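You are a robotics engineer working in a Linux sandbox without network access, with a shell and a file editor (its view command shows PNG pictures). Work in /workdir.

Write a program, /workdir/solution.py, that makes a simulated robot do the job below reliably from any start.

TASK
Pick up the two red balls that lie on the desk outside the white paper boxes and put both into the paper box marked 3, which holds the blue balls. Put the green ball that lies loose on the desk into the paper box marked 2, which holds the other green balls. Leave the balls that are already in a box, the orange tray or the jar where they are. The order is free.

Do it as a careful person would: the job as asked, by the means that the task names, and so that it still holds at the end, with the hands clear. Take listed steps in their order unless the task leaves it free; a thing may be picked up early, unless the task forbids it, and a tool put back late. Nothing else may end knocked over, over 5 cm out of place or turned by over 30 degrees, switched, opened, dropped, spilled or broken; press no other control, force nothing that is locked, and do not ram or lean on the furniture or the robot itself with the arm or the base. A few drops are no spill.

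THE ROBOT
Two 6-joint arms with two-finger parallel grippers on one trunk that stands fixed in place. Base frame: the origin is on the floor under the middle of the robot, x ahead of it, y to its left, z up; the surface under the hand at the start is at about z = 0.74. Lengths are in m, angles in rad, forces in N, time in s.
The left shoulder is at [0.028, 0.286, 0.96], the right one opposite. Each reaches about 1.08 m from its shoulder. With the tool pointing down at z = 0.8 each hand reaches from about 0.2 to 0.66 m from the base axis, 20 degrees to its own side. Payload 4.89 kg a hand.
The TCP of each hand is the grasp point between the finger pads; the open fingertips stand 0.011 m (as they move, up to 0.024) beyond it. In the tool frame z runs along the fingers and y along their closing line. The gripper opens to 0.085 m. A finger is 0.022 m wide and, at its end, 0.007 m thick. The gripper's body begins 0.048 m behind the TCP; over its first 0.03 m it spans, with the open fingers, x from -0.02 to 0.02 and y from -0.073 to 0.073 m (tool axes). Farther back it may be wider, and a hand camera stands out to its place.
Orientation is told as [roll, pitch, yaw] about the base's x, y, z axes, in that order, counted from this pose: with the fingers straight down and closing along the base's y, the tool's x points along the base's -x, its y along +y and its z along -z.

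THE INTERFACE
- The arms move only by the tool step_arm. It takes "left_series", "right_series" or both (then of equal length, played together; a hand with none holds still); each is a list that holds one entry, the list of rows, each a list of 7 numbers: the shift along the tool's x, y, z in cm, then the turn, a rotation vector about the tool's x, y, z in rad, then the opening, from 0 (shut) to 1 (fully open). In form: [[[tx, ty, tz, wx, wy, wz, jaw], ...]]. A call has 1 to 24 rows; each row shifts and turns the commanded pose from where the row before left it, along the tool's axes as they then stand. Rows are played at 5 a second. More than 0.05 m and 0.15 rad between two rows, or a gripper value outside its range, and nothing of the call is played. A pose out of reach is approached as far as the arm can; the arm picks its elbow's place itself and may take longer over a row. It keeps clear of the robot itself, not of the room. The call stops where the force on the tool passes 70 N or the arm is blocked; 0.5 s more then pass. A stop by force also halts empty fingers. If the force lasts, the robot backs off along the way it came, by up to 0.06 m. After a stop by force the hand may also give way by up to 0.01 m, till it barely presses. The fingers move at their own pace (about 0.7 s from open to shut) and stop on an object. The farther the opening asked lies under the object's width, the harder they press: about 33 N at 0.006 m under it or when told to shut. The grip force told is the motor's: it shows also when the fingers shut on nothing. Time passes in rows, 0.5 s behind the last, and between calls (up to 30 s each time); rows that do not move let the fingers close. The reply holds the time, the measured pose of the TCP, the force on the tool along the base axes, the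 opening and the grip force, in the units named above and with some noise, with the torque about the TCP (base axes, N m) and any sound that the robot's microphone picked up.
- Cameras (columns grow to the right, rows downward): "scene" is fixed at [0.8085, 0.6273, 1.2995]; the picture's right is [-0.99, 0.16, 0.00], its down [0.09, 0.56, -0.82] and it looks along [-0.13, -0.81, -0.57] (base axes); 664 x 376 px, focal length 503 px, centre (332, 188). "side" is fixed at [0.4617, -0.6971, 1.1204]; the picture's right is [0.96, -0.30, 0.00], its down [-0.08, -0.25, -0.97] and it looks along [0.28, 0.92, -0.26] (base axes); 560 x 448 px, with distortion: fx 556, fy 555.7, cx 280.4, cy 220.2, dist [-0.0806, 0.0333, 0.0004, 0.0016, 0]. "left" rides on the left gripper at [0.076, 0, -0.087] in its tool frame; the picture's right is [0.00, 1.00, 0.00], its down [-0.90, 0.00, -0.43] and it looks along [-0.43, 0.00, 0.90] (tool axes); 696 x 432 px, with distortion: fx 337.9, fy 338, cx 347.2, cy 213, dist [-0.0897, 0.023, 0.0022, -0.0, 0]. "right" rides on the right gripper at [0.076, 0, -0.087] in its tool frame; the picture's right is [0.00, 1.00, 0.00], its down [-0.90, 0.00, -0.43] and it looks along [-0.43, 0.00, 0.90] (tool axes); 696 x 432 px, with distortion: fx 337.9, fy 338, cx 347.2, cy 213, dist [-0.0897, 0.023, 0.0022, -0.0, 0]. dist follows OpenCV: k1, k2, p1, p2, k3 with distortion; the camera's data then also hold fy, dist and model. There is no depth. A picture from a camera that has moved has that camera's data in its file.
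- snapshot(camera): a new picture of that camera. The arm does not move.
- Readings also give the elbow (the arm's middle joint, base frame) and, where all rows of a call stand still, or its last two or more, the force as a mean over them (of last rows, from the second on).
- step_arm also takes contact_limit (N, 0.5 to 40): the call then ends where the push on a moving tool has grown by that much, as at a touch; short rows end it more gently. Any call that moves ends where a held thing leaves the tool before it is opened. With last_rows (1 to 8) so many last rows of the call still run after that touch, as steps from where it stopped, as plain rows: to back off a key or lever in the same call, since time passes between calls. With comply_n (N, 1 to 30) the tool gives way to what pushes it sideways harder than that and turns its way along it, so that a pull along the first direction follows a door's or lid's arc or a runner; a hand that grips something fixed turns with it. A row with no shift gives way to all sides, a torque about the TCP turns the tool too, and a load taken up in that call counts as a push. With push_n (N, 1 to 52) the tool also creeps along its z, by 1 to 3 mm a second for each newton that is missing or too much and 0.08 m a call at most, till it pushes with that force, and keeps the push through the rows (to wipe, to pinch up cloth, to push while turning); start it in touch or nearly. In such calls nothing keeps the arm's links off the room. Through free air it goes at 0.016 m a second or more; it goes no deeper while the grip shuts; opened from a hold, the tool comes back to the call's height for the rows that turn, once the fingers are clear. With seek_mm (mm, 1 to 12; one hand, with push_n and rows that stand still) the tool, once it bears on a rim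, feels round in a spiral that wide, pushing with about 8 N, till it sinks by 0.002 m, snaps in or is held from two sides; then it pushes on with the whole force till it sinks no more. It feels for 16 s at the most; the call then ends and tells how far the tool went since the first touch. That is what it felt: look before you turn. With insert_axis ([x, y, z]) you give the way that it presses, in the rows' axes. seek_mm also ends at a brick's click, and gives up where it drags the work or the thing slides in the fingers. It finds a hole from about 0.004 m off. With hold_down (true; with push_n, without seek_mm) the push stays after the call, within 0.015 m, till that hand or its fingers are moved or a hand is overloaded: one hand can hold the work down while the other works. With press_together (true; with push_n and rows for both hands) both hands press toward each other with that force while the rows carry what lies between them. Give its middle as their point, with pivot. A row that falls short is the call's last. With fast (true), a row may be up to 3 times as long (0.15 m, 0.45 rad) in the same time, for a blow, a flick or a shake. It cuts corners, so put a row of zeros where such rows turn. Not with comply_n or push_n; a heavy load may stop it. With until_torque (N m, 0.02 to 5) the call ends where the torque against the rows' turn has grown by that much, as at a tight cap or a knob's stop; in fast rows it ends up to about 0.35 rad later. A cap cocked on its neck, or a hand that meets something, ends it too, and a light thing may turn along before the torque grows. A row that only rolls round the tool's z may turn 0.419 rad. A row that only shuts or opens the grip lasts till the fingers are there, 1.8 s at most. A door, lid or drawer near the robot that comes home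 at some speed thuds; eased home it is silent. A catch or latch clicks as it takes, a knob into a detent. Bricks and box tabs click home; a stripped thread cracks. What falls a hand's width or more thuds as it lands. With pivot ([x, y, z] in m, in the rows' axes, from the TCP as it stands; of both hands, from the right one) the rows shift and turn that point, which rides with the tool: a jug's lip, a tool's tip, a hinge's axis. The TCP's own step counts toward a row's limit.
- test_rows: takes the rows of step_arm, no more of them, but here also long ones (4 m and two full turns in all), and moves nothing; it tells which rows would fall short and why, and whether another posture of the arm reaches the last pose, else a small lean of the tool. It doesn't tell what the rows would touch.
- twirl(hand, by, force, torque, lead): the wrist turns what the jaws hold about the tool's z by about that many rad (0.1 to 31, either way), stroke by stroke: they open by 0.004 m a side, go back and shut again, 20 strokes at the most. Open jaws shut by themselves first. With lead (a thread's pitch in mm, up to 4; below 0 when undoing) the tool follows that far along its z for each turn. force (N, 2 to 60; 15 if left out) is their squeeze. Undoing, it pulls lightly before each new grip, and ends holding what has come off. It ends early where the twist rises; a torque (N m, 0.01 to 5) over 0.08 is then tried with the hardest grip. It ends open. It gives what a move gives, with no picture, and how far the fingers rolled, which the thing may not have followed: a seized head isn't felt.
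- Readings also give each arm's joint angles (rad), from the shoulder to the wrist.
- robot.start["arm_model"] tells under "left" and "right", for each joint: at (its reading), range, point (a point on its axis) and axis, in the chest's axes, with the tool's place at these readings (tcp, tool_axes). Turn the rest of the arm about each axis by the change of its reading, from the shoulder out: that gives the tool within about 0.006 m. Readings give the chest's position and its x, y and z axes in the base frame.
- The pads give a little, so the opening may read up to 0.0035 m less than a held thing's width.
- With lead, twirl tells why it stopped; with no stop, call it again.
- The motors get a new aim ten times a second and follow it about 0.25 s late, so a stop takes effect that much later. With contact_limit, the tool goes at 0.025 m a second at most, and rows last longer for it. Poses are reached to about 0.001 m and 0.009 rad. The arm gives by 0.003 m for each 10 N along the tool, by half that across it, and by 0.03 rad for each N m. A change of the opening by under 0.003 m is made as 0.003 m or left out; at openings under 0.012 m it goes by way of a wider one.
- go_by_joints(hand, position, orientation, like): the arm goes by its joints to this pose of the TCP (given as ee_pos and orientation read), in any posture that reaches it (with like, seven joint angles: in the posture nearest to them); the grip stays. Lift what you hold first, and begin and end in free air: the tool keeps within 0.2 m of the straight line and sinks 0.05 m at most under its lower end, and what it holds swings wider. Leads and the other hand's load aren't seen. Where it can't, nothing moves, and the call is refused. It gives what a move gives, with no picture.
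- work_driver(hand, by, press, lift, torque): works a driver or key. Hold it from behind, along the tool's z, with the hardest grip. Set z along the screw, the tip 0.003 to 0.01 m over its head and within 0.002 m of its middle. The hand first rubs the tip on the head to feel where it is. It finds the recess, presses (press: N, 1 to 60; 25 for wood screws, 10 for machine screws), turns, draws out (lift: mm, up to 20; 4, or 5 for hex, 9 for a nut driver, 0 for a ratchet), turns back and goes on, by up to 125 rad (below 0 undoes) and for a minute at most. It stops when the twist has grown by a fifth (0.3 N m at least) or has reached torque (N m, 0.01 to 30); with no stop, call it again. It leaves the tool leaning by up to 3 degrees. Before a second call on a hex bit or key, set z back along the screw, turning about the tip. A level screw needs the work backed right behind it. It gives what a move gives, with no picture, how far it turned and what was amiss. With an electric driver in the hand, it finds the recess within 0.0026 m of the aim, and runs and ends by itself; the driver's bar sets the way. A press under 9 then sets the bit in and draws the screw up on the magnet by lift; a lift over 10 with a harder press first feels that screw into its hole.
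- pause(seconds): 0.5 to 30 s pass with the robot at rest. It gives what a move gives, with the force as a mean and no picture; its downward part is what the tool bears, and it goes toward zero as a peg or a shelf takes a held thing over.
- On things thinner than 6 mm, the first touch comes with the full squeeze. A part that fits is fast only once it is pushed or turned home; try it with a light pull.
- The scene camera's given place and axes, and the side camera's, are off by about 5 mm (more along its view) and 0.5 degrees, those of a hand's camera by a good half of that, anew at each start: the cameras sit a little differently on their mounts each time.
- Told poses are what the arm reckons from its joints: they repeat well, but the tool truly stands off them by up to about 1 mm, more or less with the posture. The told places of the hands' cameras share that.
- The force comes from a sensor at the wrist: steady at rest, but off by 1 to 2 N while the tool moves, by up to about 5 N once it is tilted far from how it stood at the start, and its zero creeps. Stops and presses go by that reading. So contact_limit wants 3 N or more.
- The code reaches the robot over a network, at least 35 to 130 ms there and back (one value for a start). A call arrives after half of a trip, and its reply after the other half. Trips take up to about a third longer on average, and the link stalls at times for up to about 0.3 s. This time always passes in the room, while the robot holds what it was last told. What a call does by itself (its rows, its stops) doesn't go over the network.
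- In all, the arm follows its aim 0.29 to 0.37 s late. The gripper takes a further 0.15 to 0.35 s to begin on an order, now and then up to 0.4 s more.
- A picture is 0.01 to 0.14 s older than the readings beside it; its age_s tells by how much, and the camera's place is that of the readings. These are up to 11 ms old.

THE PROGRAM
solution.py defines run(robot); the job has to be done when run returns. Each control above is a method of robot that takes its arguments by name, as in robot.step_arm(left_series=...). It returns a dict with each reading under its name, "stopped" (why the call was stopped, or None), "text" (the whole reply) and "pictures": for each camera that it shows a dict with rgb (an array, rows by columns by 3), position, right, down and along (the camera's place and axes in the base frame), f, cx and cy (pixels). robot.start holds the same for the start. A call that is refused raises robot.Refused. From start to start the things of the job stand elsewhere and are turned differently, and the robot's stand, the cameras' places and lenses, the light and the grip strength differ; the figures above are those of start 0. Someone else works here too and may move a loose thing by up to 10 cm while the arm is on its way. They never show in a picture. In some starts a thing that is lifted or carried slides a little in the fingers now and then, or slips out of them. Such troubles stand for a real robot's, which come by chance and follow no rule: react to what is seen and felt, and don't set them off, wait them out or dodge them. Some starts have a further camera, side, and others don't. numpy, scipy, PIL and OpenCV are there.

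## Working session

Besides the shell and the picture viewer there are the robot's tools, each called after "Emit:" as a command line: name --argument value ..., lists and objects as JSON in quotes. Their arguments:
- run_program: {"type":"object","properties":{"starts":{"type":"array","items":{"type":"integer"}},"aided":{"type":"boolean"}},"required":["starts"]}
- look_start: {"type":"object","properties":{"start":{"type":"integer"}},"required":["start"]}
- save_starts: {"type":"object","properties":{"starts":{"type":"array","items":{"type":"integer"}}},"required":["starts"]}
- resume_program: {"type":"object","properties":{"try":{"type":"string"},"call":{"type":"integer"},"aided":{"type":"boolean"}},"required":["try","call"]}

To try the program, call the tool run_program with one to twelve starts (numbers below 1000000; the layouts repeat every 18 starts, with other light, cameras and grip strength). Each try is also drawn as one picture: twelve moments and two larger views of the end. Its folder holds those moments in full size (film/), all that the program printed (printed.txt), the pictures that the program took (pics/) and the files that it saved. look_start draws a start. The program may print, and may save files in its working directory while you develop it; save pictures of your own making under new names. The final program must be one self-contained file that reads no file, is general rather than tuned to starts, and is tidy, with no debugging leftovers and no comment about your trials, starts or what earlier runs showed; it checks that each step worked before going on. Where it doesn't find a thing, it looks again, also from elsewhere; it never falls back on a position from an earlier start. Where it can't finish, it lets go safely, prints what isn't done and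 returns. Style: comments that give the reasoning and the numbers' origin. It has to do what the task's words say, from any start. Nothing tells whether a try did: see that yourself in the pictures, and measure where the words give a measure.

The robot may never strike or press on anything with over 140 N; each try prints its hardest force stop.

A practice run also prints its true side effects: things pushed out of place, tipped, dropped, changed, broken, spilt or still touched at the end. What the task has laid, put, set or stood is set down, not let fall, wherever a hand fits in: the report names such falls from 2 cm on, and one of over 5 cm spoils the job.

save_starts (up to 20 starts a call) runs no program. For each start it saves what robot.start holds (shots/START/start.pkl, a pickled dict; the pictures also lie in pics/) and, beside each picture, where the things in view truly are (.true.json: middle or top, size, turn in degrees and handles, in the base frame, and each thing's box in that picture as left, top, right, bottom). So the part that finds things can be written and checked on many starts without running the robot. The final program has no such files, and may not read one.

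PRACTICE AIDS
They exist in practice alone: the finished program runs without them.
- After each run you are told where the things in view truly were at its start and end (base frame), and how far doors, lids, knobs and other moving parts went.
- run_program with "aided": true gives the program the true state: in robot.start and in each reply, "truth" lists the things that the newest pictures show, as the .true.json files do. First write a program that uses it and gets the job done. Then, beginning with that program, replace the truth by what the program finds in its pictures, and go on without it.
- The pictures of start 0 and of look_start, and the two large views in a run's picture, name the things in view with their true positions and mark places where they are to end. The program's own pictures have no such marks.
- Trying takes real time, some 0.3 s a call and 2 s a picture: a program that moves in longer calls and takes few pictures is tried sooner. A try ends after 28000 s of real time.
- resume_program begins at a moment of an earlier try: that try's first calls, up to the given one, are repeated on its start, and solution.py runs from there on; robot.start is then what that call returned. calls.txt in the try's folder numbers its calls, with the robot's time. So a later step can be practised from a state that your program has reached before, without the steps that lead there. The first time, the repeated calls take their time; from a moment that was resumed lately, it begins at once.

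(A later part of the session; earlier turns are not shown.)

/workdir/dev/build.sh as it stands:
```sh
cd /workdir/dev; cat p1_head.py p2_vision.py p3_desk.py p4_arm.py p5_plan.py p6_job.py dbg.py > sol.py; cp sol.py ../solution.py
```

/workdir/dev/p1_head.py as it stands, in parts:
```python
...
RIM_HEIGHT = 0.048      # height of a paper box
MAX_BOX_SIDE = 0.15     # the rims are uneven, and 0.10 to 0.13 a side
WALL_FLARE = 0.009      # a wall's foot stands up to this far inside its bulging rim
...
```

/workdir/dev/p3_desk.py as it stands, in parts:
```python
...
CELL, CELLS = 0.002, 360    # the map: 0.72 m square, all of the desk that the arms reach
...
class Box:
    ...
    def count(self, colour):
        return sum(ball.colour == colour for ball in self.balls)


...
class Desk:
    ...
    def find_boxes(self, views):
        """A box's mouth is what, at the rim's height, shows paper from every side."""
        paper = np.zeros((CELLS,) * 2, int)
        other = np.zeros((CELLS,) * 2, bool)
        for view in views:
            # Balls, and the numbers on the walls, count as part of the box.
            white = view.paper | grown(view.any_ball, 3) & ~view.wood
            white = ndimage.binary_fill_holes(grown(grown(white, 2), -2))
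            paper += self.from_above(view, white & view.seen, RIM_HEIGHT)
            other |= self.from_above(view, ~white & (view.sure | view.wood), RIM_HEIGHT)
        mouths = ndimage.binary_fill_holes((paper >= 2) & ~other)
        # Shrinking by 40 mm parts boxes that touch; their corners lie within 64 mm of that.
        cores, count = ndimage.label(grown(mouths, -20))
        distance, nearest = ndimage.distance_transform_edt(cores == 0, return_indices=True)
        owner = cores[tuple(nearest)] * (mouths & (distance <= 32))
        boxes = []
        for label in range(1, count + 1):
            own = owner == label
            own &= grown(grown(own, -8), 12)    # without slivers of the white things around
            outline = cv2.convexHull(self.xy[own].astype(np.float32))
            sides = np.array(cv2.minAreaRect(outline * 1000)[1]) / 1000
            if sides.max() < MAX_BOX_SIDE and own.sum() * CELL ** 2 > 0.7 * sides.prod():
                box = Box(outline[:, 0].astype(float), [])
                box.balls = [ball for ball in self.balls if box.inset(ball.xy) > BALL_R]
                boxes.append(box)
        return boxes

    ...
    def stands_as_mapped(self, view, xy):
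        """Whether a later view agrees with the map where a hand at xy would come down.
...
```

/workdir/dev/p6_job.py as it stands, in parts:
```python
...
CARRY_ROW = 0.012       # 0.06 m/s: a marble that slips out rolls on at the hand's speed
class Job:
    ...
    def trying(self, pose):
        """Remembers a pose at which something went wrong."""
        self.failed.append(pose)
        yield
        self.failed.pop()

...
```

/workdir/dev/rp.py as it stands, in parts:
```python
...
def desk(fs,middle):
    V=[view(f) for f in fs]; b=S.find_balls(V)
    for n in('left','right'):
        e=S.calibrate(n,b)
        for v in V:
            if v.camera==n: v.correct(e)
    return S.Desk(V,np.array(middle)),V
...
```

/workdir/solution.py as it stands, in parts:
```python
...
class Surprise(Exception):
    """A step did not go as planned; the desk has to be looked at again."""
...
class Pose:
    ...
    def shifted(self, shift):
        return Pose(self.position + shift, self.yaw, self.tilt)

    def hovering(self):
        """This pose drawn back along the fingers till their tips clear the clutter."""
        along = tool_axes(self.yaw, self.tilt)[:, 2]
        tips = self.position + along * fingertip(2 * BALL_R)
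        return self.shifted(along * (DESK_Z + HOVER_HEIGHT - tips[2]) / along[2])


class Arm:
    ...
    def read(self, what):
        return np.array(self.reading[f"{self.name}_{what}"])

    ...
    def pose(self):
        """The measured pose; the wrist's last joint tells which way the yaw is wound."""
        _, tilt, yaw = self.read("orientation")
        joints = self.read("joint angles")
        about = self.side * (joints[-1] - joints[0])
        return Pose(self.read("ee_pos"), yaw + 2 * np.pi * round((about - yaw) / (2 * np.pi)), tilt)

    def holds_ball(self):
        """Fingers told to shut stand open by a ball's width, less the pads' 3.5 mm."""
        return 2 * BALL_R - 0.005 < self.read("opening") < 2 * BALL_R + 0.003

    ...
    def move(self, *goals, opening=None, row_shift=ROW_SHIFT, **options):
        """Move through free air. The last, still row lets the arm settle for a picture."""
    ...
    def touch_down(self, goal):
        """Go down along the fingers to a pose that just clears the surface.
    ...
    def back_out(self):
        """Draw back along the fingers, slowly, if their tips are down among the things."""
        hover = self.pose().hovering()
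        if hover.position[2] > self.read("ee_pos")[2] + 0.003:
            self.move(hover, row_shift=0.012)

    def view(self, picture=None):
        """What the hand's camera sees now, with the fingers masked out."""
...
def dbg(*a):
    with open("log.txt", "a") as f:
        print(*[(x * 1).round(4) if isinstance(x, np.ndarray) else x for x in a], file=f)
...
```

```bash
cd /workdir/dev; cat p6_job.py dbg.py; cat faults.py buildf.sh
```

```text
# ---------------------------------------------------------------------------------------
# The job
# ---------------------------------------------------------------------------------------

# Survey poses of each hand: x and y of the TCP from the middle of the work, yaw, tilt.
# The camera goes round the middle, so no side of a thing stays hidden, and the three
# yaws are what calibrates it. From this height one picture spans all four boxes.
SURVEY = {"left": [(-0.07, 0.05, 0.0, 0.15), (0.01, 0.07, -1.57, 0.1), (0.05, 0.09, -2.8, 0.3)],
          "right": [(-0.07, -0.10, 0.0, 0.15), (0.01, -0.10, 1.57, 0.1), (0.04, -0.05, 2.9, 0.3)]}
SURVEY_Z = DESK_Z + 0.28
# Where the survey is repeated if something is not found or has no room round it. None
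# of the shifts leads towards the monitor, which stands at the desk's far right.
SEARCH = [(0, 0), (-0.11, -0.11), (-0.12, 0.06), (0.03, 0.12)]
MAX_ROUNDS = 16         # three for the balls, one for the check, the rest for surprises
CARRY_ROW = 0.012       # 0.06 m/s: a marble that slips out rolls on at the hand's speed


class Job:
    def __init__(self, robot):
        self.robot = robot
        self.arms = [Arm(robot, "left"), Arm(robot, "right")]
        self.middle = self.first_guess()
        self.active = None      # the arm that is over the desk
        self.plan = None        # the last one
        self.failed = []        # hand poses that have led to a surprise
        self.wanted = {}        # by colour: how many such balls their box is to hold
        self.residents = {}     # by colour: the places of such balls in the other boxes
        self.undone = ["the desk could not be surveyed"]

    def first_guess(self):
        """The middle of the balls that the start pictures show."""
        pictures = self.robot.start["pictures"]
        views = [arm.view(pictures[arm.name]) for arm in self.arms]
        views += [View(name, pictures[name]) for name in pictures if name not in SURVEY]
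        places = []
        for xy in (spot.xy() for view in views for spot in view.spots):
            if all(np.linalg.norm(xy - known) > 0.02 for known in places):
                places.append(xy)
        # With too little in view, begin where the two hands' reaches overlap best.
        if len(places) < 4:
            return np.array([0.75, 0.0])
        places = np.array(places)
        away = np.linalg.norm(places - np.median(places, axis=0), axis=1)
        return places[away <= max(0.22, np.median(away))].mean(axis=0)

    def station(self):
        """Where a hand can turn freely: high over the middle, well off the monitor."""
        return np.r_[self.middle, SURVEY_Z - 0.06]

    def rise(self, arm):
        """Leave the clutter along the fingers, then go up over the middle."""
        pose = arm.pose()
        if pose.position[2] < SURVEY_Z - 0.1:
            arm.back_out()
            arm.move(Pose(self.station(), pose.yaw, pose.tilt))

    def park(self, arm):
        """Draw a hand up, and back to its own side, out of the other's way."""
        self.rise(arm)
        arm.move(Pose(np.array([0.55, 0.38 * arm.side, DESK_Z + 0.33]), arm.pose().yaw, 0.0))

    def use(self, arm):
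        for other in self.arms:
            if other is not arm and self.active in (other, None):
                self.park(other)
        self.active = arm

    def look_around(self, middle):
        views = []
        for arm in sorted(self.arms, key=lambda arm: arm is not self.active):
            self.use(arm)
            self.rise(arm)
            stops = SURVEY[arm.name]
            if abs(arm.pose().yaw - stops[-1][2]) < abs(arm.pose().yaw - stops[0][2]):
                stops = stops[::-1]
            for dx, dy, yaw, tilt in stops:
                arm.move(Pose(np.r_[middle + (dx, dy), SURVEY_Z], yaw, tilt), opening=FULL_OPENING)
                views.append(arm.view())
        return views

    def surveys(self):
        """Maps of the desk, each from the views so far and those round one more place."""
        views = []
        for shift in SEARCH:
            views += self.look_around(self.middle + shift)
            balls = find_balls(views)
            for arm in self.arms:
                arm.camera_error = calibrate(arm.name, balls)
                for view in views:
                    if view.camera == arm.name:
                        view.correct(arm.camera_error)
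            desk = Desk(views, self.middle)
            dbg("DBG", self.middle.round(3), [(b.colour[0] + "L" * b.loose, *b.xy.round(4).tolist()) for b in desk.balls], ["".join(b.colour[0] for b in x.balls) for x in desk.boxes])
            yield desk

    def take_stock(self, desk):
        """The balls that are still to be moved, each with its box. Notes what is not done."""
        moves, self.undone = [], []
        for colour, (number, mark) in JOB.items():
            box = desk.box_of(mark)
            if box is None:
                self.undone.append(f"the box with the {mark} balls was not found")
                continue
            short = self.wanted.setdefault(colour, box.count(colour) + number) - box.count(colour)
            outside = [ball for ball in desk.balls if ball.colour == colour and ball not in box.balls]
            balls = [ball for ball in outside if ball.loose]
            boxed = [ball for ball in outside if not ball.loose]
            if len(balls) < short and colour in self.residents:
                # A ball is missing: it may have slipped into another box.
                balls += newcomers(boxed, self.residents[colour])[:short - len(balls)]
            else:
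                self.residents[colour] = [ball.xy for ball in boxed]
            if balls or short > 0:
                self.undone.append(f"{max(short, len(balls))} {colour} still to go "
                                   f"into the box with the {mark} balls")
            moves += [(ball, box) for ball in balls]
        return moves

    def choose(self):
        """The plan with the most merit, so hemmed-in balls go last; None if there is none."""
        for desk in self.surveys():
            plans = [plan for ball, box in self.take_stock(desk)
                     for plan in Planner(desk, ball, self.arms, self.failed).plans(box)]
            plan = max((plan for plan in plans if plan.room > LEAST_ROOM), key=Plan.rank, default=None)
            dbg("DBG plans", *("%s %s r%.1f m%.1f;" % (p.planner.ball.colour, p.arm.name, p.room * 1e3, p.merit * 1e3) for p in plans))
            if not self.undone or plan and plan.room > SAFE_ROOM:
                break
        if plan: dbg("DBG plan", plan.planner.ball.colour, plan.planner.ball.xy.round(3), plan.arm.name, *("y%.2f t%.2f" % (o.yaw, o.tilt) for o in (plan.pick, plan.drop)), "room %.1f" % (plan.room * 1e3), plan.drop.position.round(3))
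        return plan

    @contextmanager
    def trying(self, pose):
        """Remembers a pose at which something went wrong."""
        self.failed.append(pose)
        yield
        self.failed.pop()

    def pick(self, plan):
        arm, desk, ball, grasp = plan.arm, plan.planner.desk, plan.planner.ball, plan.pick
        self.use(arm)
        with self.trying(grasp):
            arm.move(Pose(self.station(), grasp.yaw, grasp.tilt), grasp.hovering(), opening=GRASP_OPENING)

            # A last look from close by: the ball, or a thing beside it, may have been moved.
            view = arm.view()
            if not view.shows(view.colours[ball.colour], [*ball.xy, DESK_Z + 1.5 * BALL_R]):
                raise Surprise(f"the {ball.colour} ball is not seen where it was")
            if not desk.stands_as_mapped(view, ball.xy):
                raise Surprise("things near the ball are not as they were")
            for spot in view.spots:
                if np.linalg.norm(spot.xy() - ball.xy) < BALL_R:
                    dbg("DBG aim mm", ((spot.xy() - ball.xy) * 1e3).round(1))
                    grasp = grasp.shifted([*(spot.xy() - ball.xy), 0])

            arm.touch_down(grasp)
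            arm.set_opening(0.0)
            dbg("DBG shut", arm.read("opening"), arm.read("grip_force"), arm.read("wrist_force"))
            if not arm.holds_ball():
                arm.set_opening(GRASP_OPENING)
                raise Surprise("the fingers did not close on the ball")

    def put(self, arm, planner, drop):
        """Carry the ball over, set it on the surface and let go."""
        arm.back_out()
        # The hand turns in the second half of the way, which is farther off the monitor.
        start, hover = arm.pose(), drop.hovering()
        arm.move(start.shifted((hover.position - start.position) / 2), hover, row_shift=CARRY_ROW)
        if not arm.holds_ball():
            raise Surprise("the ball is no longer in the fingers")
        xy = drop.position[:2]
        with self.trying(drop):
            if not planner.desk.stands_as_mapped(arm.view(), xy):
                raise Surprise("the place for the ball is not as it was")
            arm.touch_down(drop)
        dbg("DBG before release", arm.read("opening"))
        arm.set_opening(RELEASE_OPENING)
        arm.back_out()

    def set_aside(self):
        """Lay a ball that is still in the hand on the desk, rather than survey with it."""
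        arm, planner = self.active, self.plan.planner
        options = planner.options(arm, planner.places_on_desk(), RELEASE_OPENING)
        if not options:
            raise Surprise("there is no bare place for the ball")
        best = max(options, key=lambda option: option.merit - turn_cost(arm.pose(), option.pose))
        dbg("DBG aside", best.pose, best.room)
        self.put(arm, planner, best.pose)

    def run(self):
        idle_rounds = 0
        for rounds in range(MAX_ROUNDS + 3):    # the last three only to lay a ball down
            try:
                if self.active and self.active.holds_ball():
                    self.set_aside()
                if rounds >= MAX_ROUNDS:
                    break
                self.plan = self.choose()
                if self.plan:
                    self.pick(self.plan)
                    self.put(self.plan.arm, self.plan.planner, self.plan.drop)
                # A thing moved in the midst of a survey blurs the map: try one afresh.
                idle_rounds = 0 if self.plan else idle_rounds + 1
                if not self.undone or idle_rounds == 2:
                    break
            except Surprise as surprise:
                print("Looking again:", surprise)
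                dbg("DBG SURPRISE", surprise)
        try:
            if self.active:
                self.park(self.active)
        except Surprise as surprise:
            self.undone.append(str(surprise))
        print("Not done: " + "; ".join(self.undone) if self.undone else "The three balls are in their boxes.")


def run(robot):
    Job(robot).run()


def dbg(*a):
    with open("log.txt", "a") as f:
        print(*[(x * 1).round(4) if isinstance(x, np.ndarray) else x for x in a], file=f)
np.set_printoptions(suppress=True)


class Faulty(Job):
    """Development only: the robot itself makes the troubles, then the real code copes."""
    def __init__(self, robot, kinds):
        super().__init__(robot)
        self.rng = np.random.default_rng(int(robot.start["pictures"]["scene"]["rgb"].sum()))
        self.kinds = list(kinds); self.inner = False

    def pick(self, plan):
        self.kind = self.kinds.pop(0) if self.kinds else None
        arm, P = plan.arm, plan.planner
        dbg("FAULT", self.kind)
        if self.kind == "ball":
            d = np.linalg.norm(P.desk.xy - P.ball.xy, axis=-1)
            pl = P.desk.xy[(P.room[0] > 0.012) & (P.desk.height == 0) & (d > 0.03) & (d < 0.1)]
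            for _ in range(30):
                xy = pl[self.rng.integers(len(pl))]
                o = [x for x in P.options(arm, xy[None], RELEASE_OPENING) if x.room > 0.001]
                if o: break
            dbg("FAULT ball to", xy)
            Job.pick(self, plan); Job.put(self, arm, P, max(o, key=lambda x: x.merit).pose); self.rise(arm)
        if self.kind == "box":
            self.use(arm); d = plan.drop
            box = [b for b in P.desk.boxes if b.inset(d.position[:2]) > 0]
            if box:
                box = box[0]; c = box.rim.mean(axis=0)
                others = P.desk.xy[(P.desk.height > 0) & ~grown(P.desk.cells_in(box), 8)]
                for _ in range(200):
                    a = self.rng.uniform(0, 6.283); u = np.array([np.cos(a), np.sin(a)]); n = self.rng.uniform(0.02, 0.07)
                    if cdist([c + u * n], np.vstack([others] + [b.xy for b in P.desk.balls if b.loose])).min() > 0.085 and u[0] < 0.3: break
                free = 0
                while box.inset(d.position[:2] + u * free) > 0.016: free += 0.001
                dbg("FAULT box by", u * n)
                arm.move(Pose(self.station(), d.yaw, d.tilt), d.hovering(), opening=0.0)
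                arm.move(d.shifted([0, 0, 0.02]), row_shift=0.01)
                arm.move(d.shifted([*(u * (n + free)), 0.02]), row_shift=0.003)
                arm.move(d.shifted([*(u * (n + free - 0.01)), 0.02]), row_shift=0.003)
                self.rise(arm)
        Job.pick(self, plan)

    def put(self, arm, desk, drop):
        kind, self.kind = self.kind, None
        self.into = kind == "into"
        if self.into: kind = "slip"
        if kind in ("slip", "lift"):
            if kind == "slip":
                arm.back_out(); start, hover = arm.pose(), drop.hovering()
                rows = arm.rows_through([start.shifted((hover.position - start.position) / 2), hover], CARRY_ROW)
            else:
                rows = arm.rows_through([arm.pose().hovering()], 0.012)
            k = int(self.rng.integers(0, max(1, min(len(rows) - 3, 20))))
            if self.into: k = max(len(rows) - 4, 0); arm.play(rows[:k]); rows = rows[k:]; k = 0
            rows = [[*map(float, r), 0.0 if i < k else 0.3] for i, r in enumerate(rows[:k + 4])]
            arm.reading = self.robot.step_arm(**{arm.name + "_series": [rows]})
            dbg("FAULT dropped at", arm.read("ee_pos"), k)
            arm.set_opening(0.0)
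            raise Surprise("injected slip")
        Job.put(self, arm, desk, drop)


def run(robot):
    Faulty(robot, KINDS).run()
cd /workdir/dev; sh build.sh; (cat sol.py faults.py; echo "KINDS = '$1'.split()") > ../solution.py
```

```bash
cd /workdir/dev; python3 - <<'E'
import re
def sub(f,a,b):
    s=open(f).read(); assert s.count(a)==1,(f,a,s.count(a)); open(f,'w').write(s.replace(a,b))
sub('p1_head.py','MAX_BOX_SIDE = 0.15     # the rims are uneven, and 0.10 to 0.13 a side','BOX_SIDES = (0.085, 0.15)   # bounds: the rims are uneven, and 0.10 to 0.13 a side')
sub('p3_desk.py','''            if sides.max() < MAX_BOX_SIDE and own.sum() * CELL ** 2 > 0.7 * sides.prod():
''','''            box_sized = BOX_SIDES[0] < sides.min() and sides.max() < BOX_SIDES[1]
            if box_sized and own.sum() * CELL ** 2 > 0.7 * sides.prod():
''')
sub('p6_job.py','''        self.undone = ["the desk could not be surveyed"]
''','''        self.undone = ["the desk could not be surveyed"]
        self.falls = 0          # how often a ball has left the fingers on its way
''')
sub('p6_job.py','''        arm.back_out()
        # The hand turns in the second half of the way, which is farther off the monitor.
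        start, hover = arm.pose(), drop.hovering()
        arm.move(start.shifted((hover.position - start.position) / 2), hover, row_shift=CARRY_ROW)
        if not arm.holds_ball():
            raise Surprise("the ball is no longer in the fingers")
        xy = drop.position[:2]
        with self.trying(drop):
            if not planner.desk.stands_as_mapped(arm.view(), xy):
                raise Surprise("the place for the ball is not as it was")
            arm.touch_down(drop)
        dbg("DBG before release", arm.read("opening"))
''','''        try:
            arm.back_out()
            # The hand turns in the second half of the way, which is farther off the monitor.
            start, hover = arm.pose(), drop.hovering()
            arm.move(start.shifted((hover.position - start.position) / 2), hover, row_shift=CARRY_ROW)
            if not arm.holds_ball():
                raise Surprise("the ball is no longer in the fingers")
            with self.trying(drop):
                if not planner.desk.stands_as_mapped(arm.view(), drop.position[:2]):
                    raise Surprise("the place for the ball is not as it was")
                arm.touch_down(drop)
        finally:
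            self.falls += not arm.holds_ball()
        dbg("DBG before release", arm.read("opening"))
''')
sub('p6_job.py','''        print("Not done: "''','''        if self.falls:
            print(f"A ball fell out of the fingers {self.falls} time(s), instead of being set down.")
        print("Not done: "''')
E
sh build.sh; python3 -c "import ast;ast.parse(open('/workdir/solution.py').read())"; cat t10.py; timeout 550 python3 t10.py 2>&1 | tail -40
```

```text
from rp import *
import sys
from multiprocessing import Pool
S.dbg=lambda *a:None
def one(a):
    d,k=a
    sv=surveys(d)
    if k>=len(sv): return ''
    D,V=desk(sv[k],middle(d))
    out=[]
    for b in sorted(D.boxes,key=lambda b:b.rim[:,0].mean()):
        out.append(''.join(x.colour[0] for x in b.balls)+':%.0f'%(1e4*cv2.contourArea(b.rim.astype(np.float32))))
    return ' '.join([d.split('/')[-1],str(k),*out,'loose',''.join(b.colour[0] for b in D.balls if b.loose)])
J=[(d,k) for d in sorted(glob.glob('/workdir/runs/00[67]*')) for k in (0,)]+[(d,k) for d in sorted(glob.glob('/workdir/runs/009*')) for k in (1,)]
print('\n'.join(Pool(2).map(one,J)))
006_start1 0 r:127 gg:122 bb:124 :126 loose rgr
006_start10 0 r:128 gg:125 bb:128 :130 loose rrg
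006_start11 0 r:126 gg:124 bb:128 :123 loose rgr
006_start15 0 r:124 gg:123 bb:125 :122 loose rrg
006_start7 0 r:121 gg:124 bb:128 :122 loose grr
006_start9 0 r:127 gg:125 bb:128 :129 loose rrg
007_start38 0 r:130 gg:124 bb:128 :128 loose rrg
007_start39 0 r:128 gg:123 bb:124 :123 loose rrg
007_start40 0 r:128 gg:124 bb:127 :128 loose grr
007_start41 0 r:122 gg:124 bb:126 :123 loose grr
007_start42 0 r:128 gg:125 bb:127 :124 loose rgr
007_start44 0 r:133 gg:125 bb:128 :126 loose rrg
007_start48 0 r:129 gg:124 bb:129 :130 loose rrg
007_start49 0 r:128 gg:124 bb:127 :126 loose rgr
007_start50 0 r:126 gg:123 bb:127 :123 loose rgr
007_start52 0 r:129 gg:124 bb:128 :132 loose rrg
009_start10 1 r:128 gg:124 bb:127 :126 loose rrg
009_start14 1 r:120 gg:125 bb:126 :122 loose rrg
009_start2 1 r:134 gg:125 bb:128 :130 loose rrg
009_start5 1 r:122 gg:123 bb:127 :122 loose grr
```

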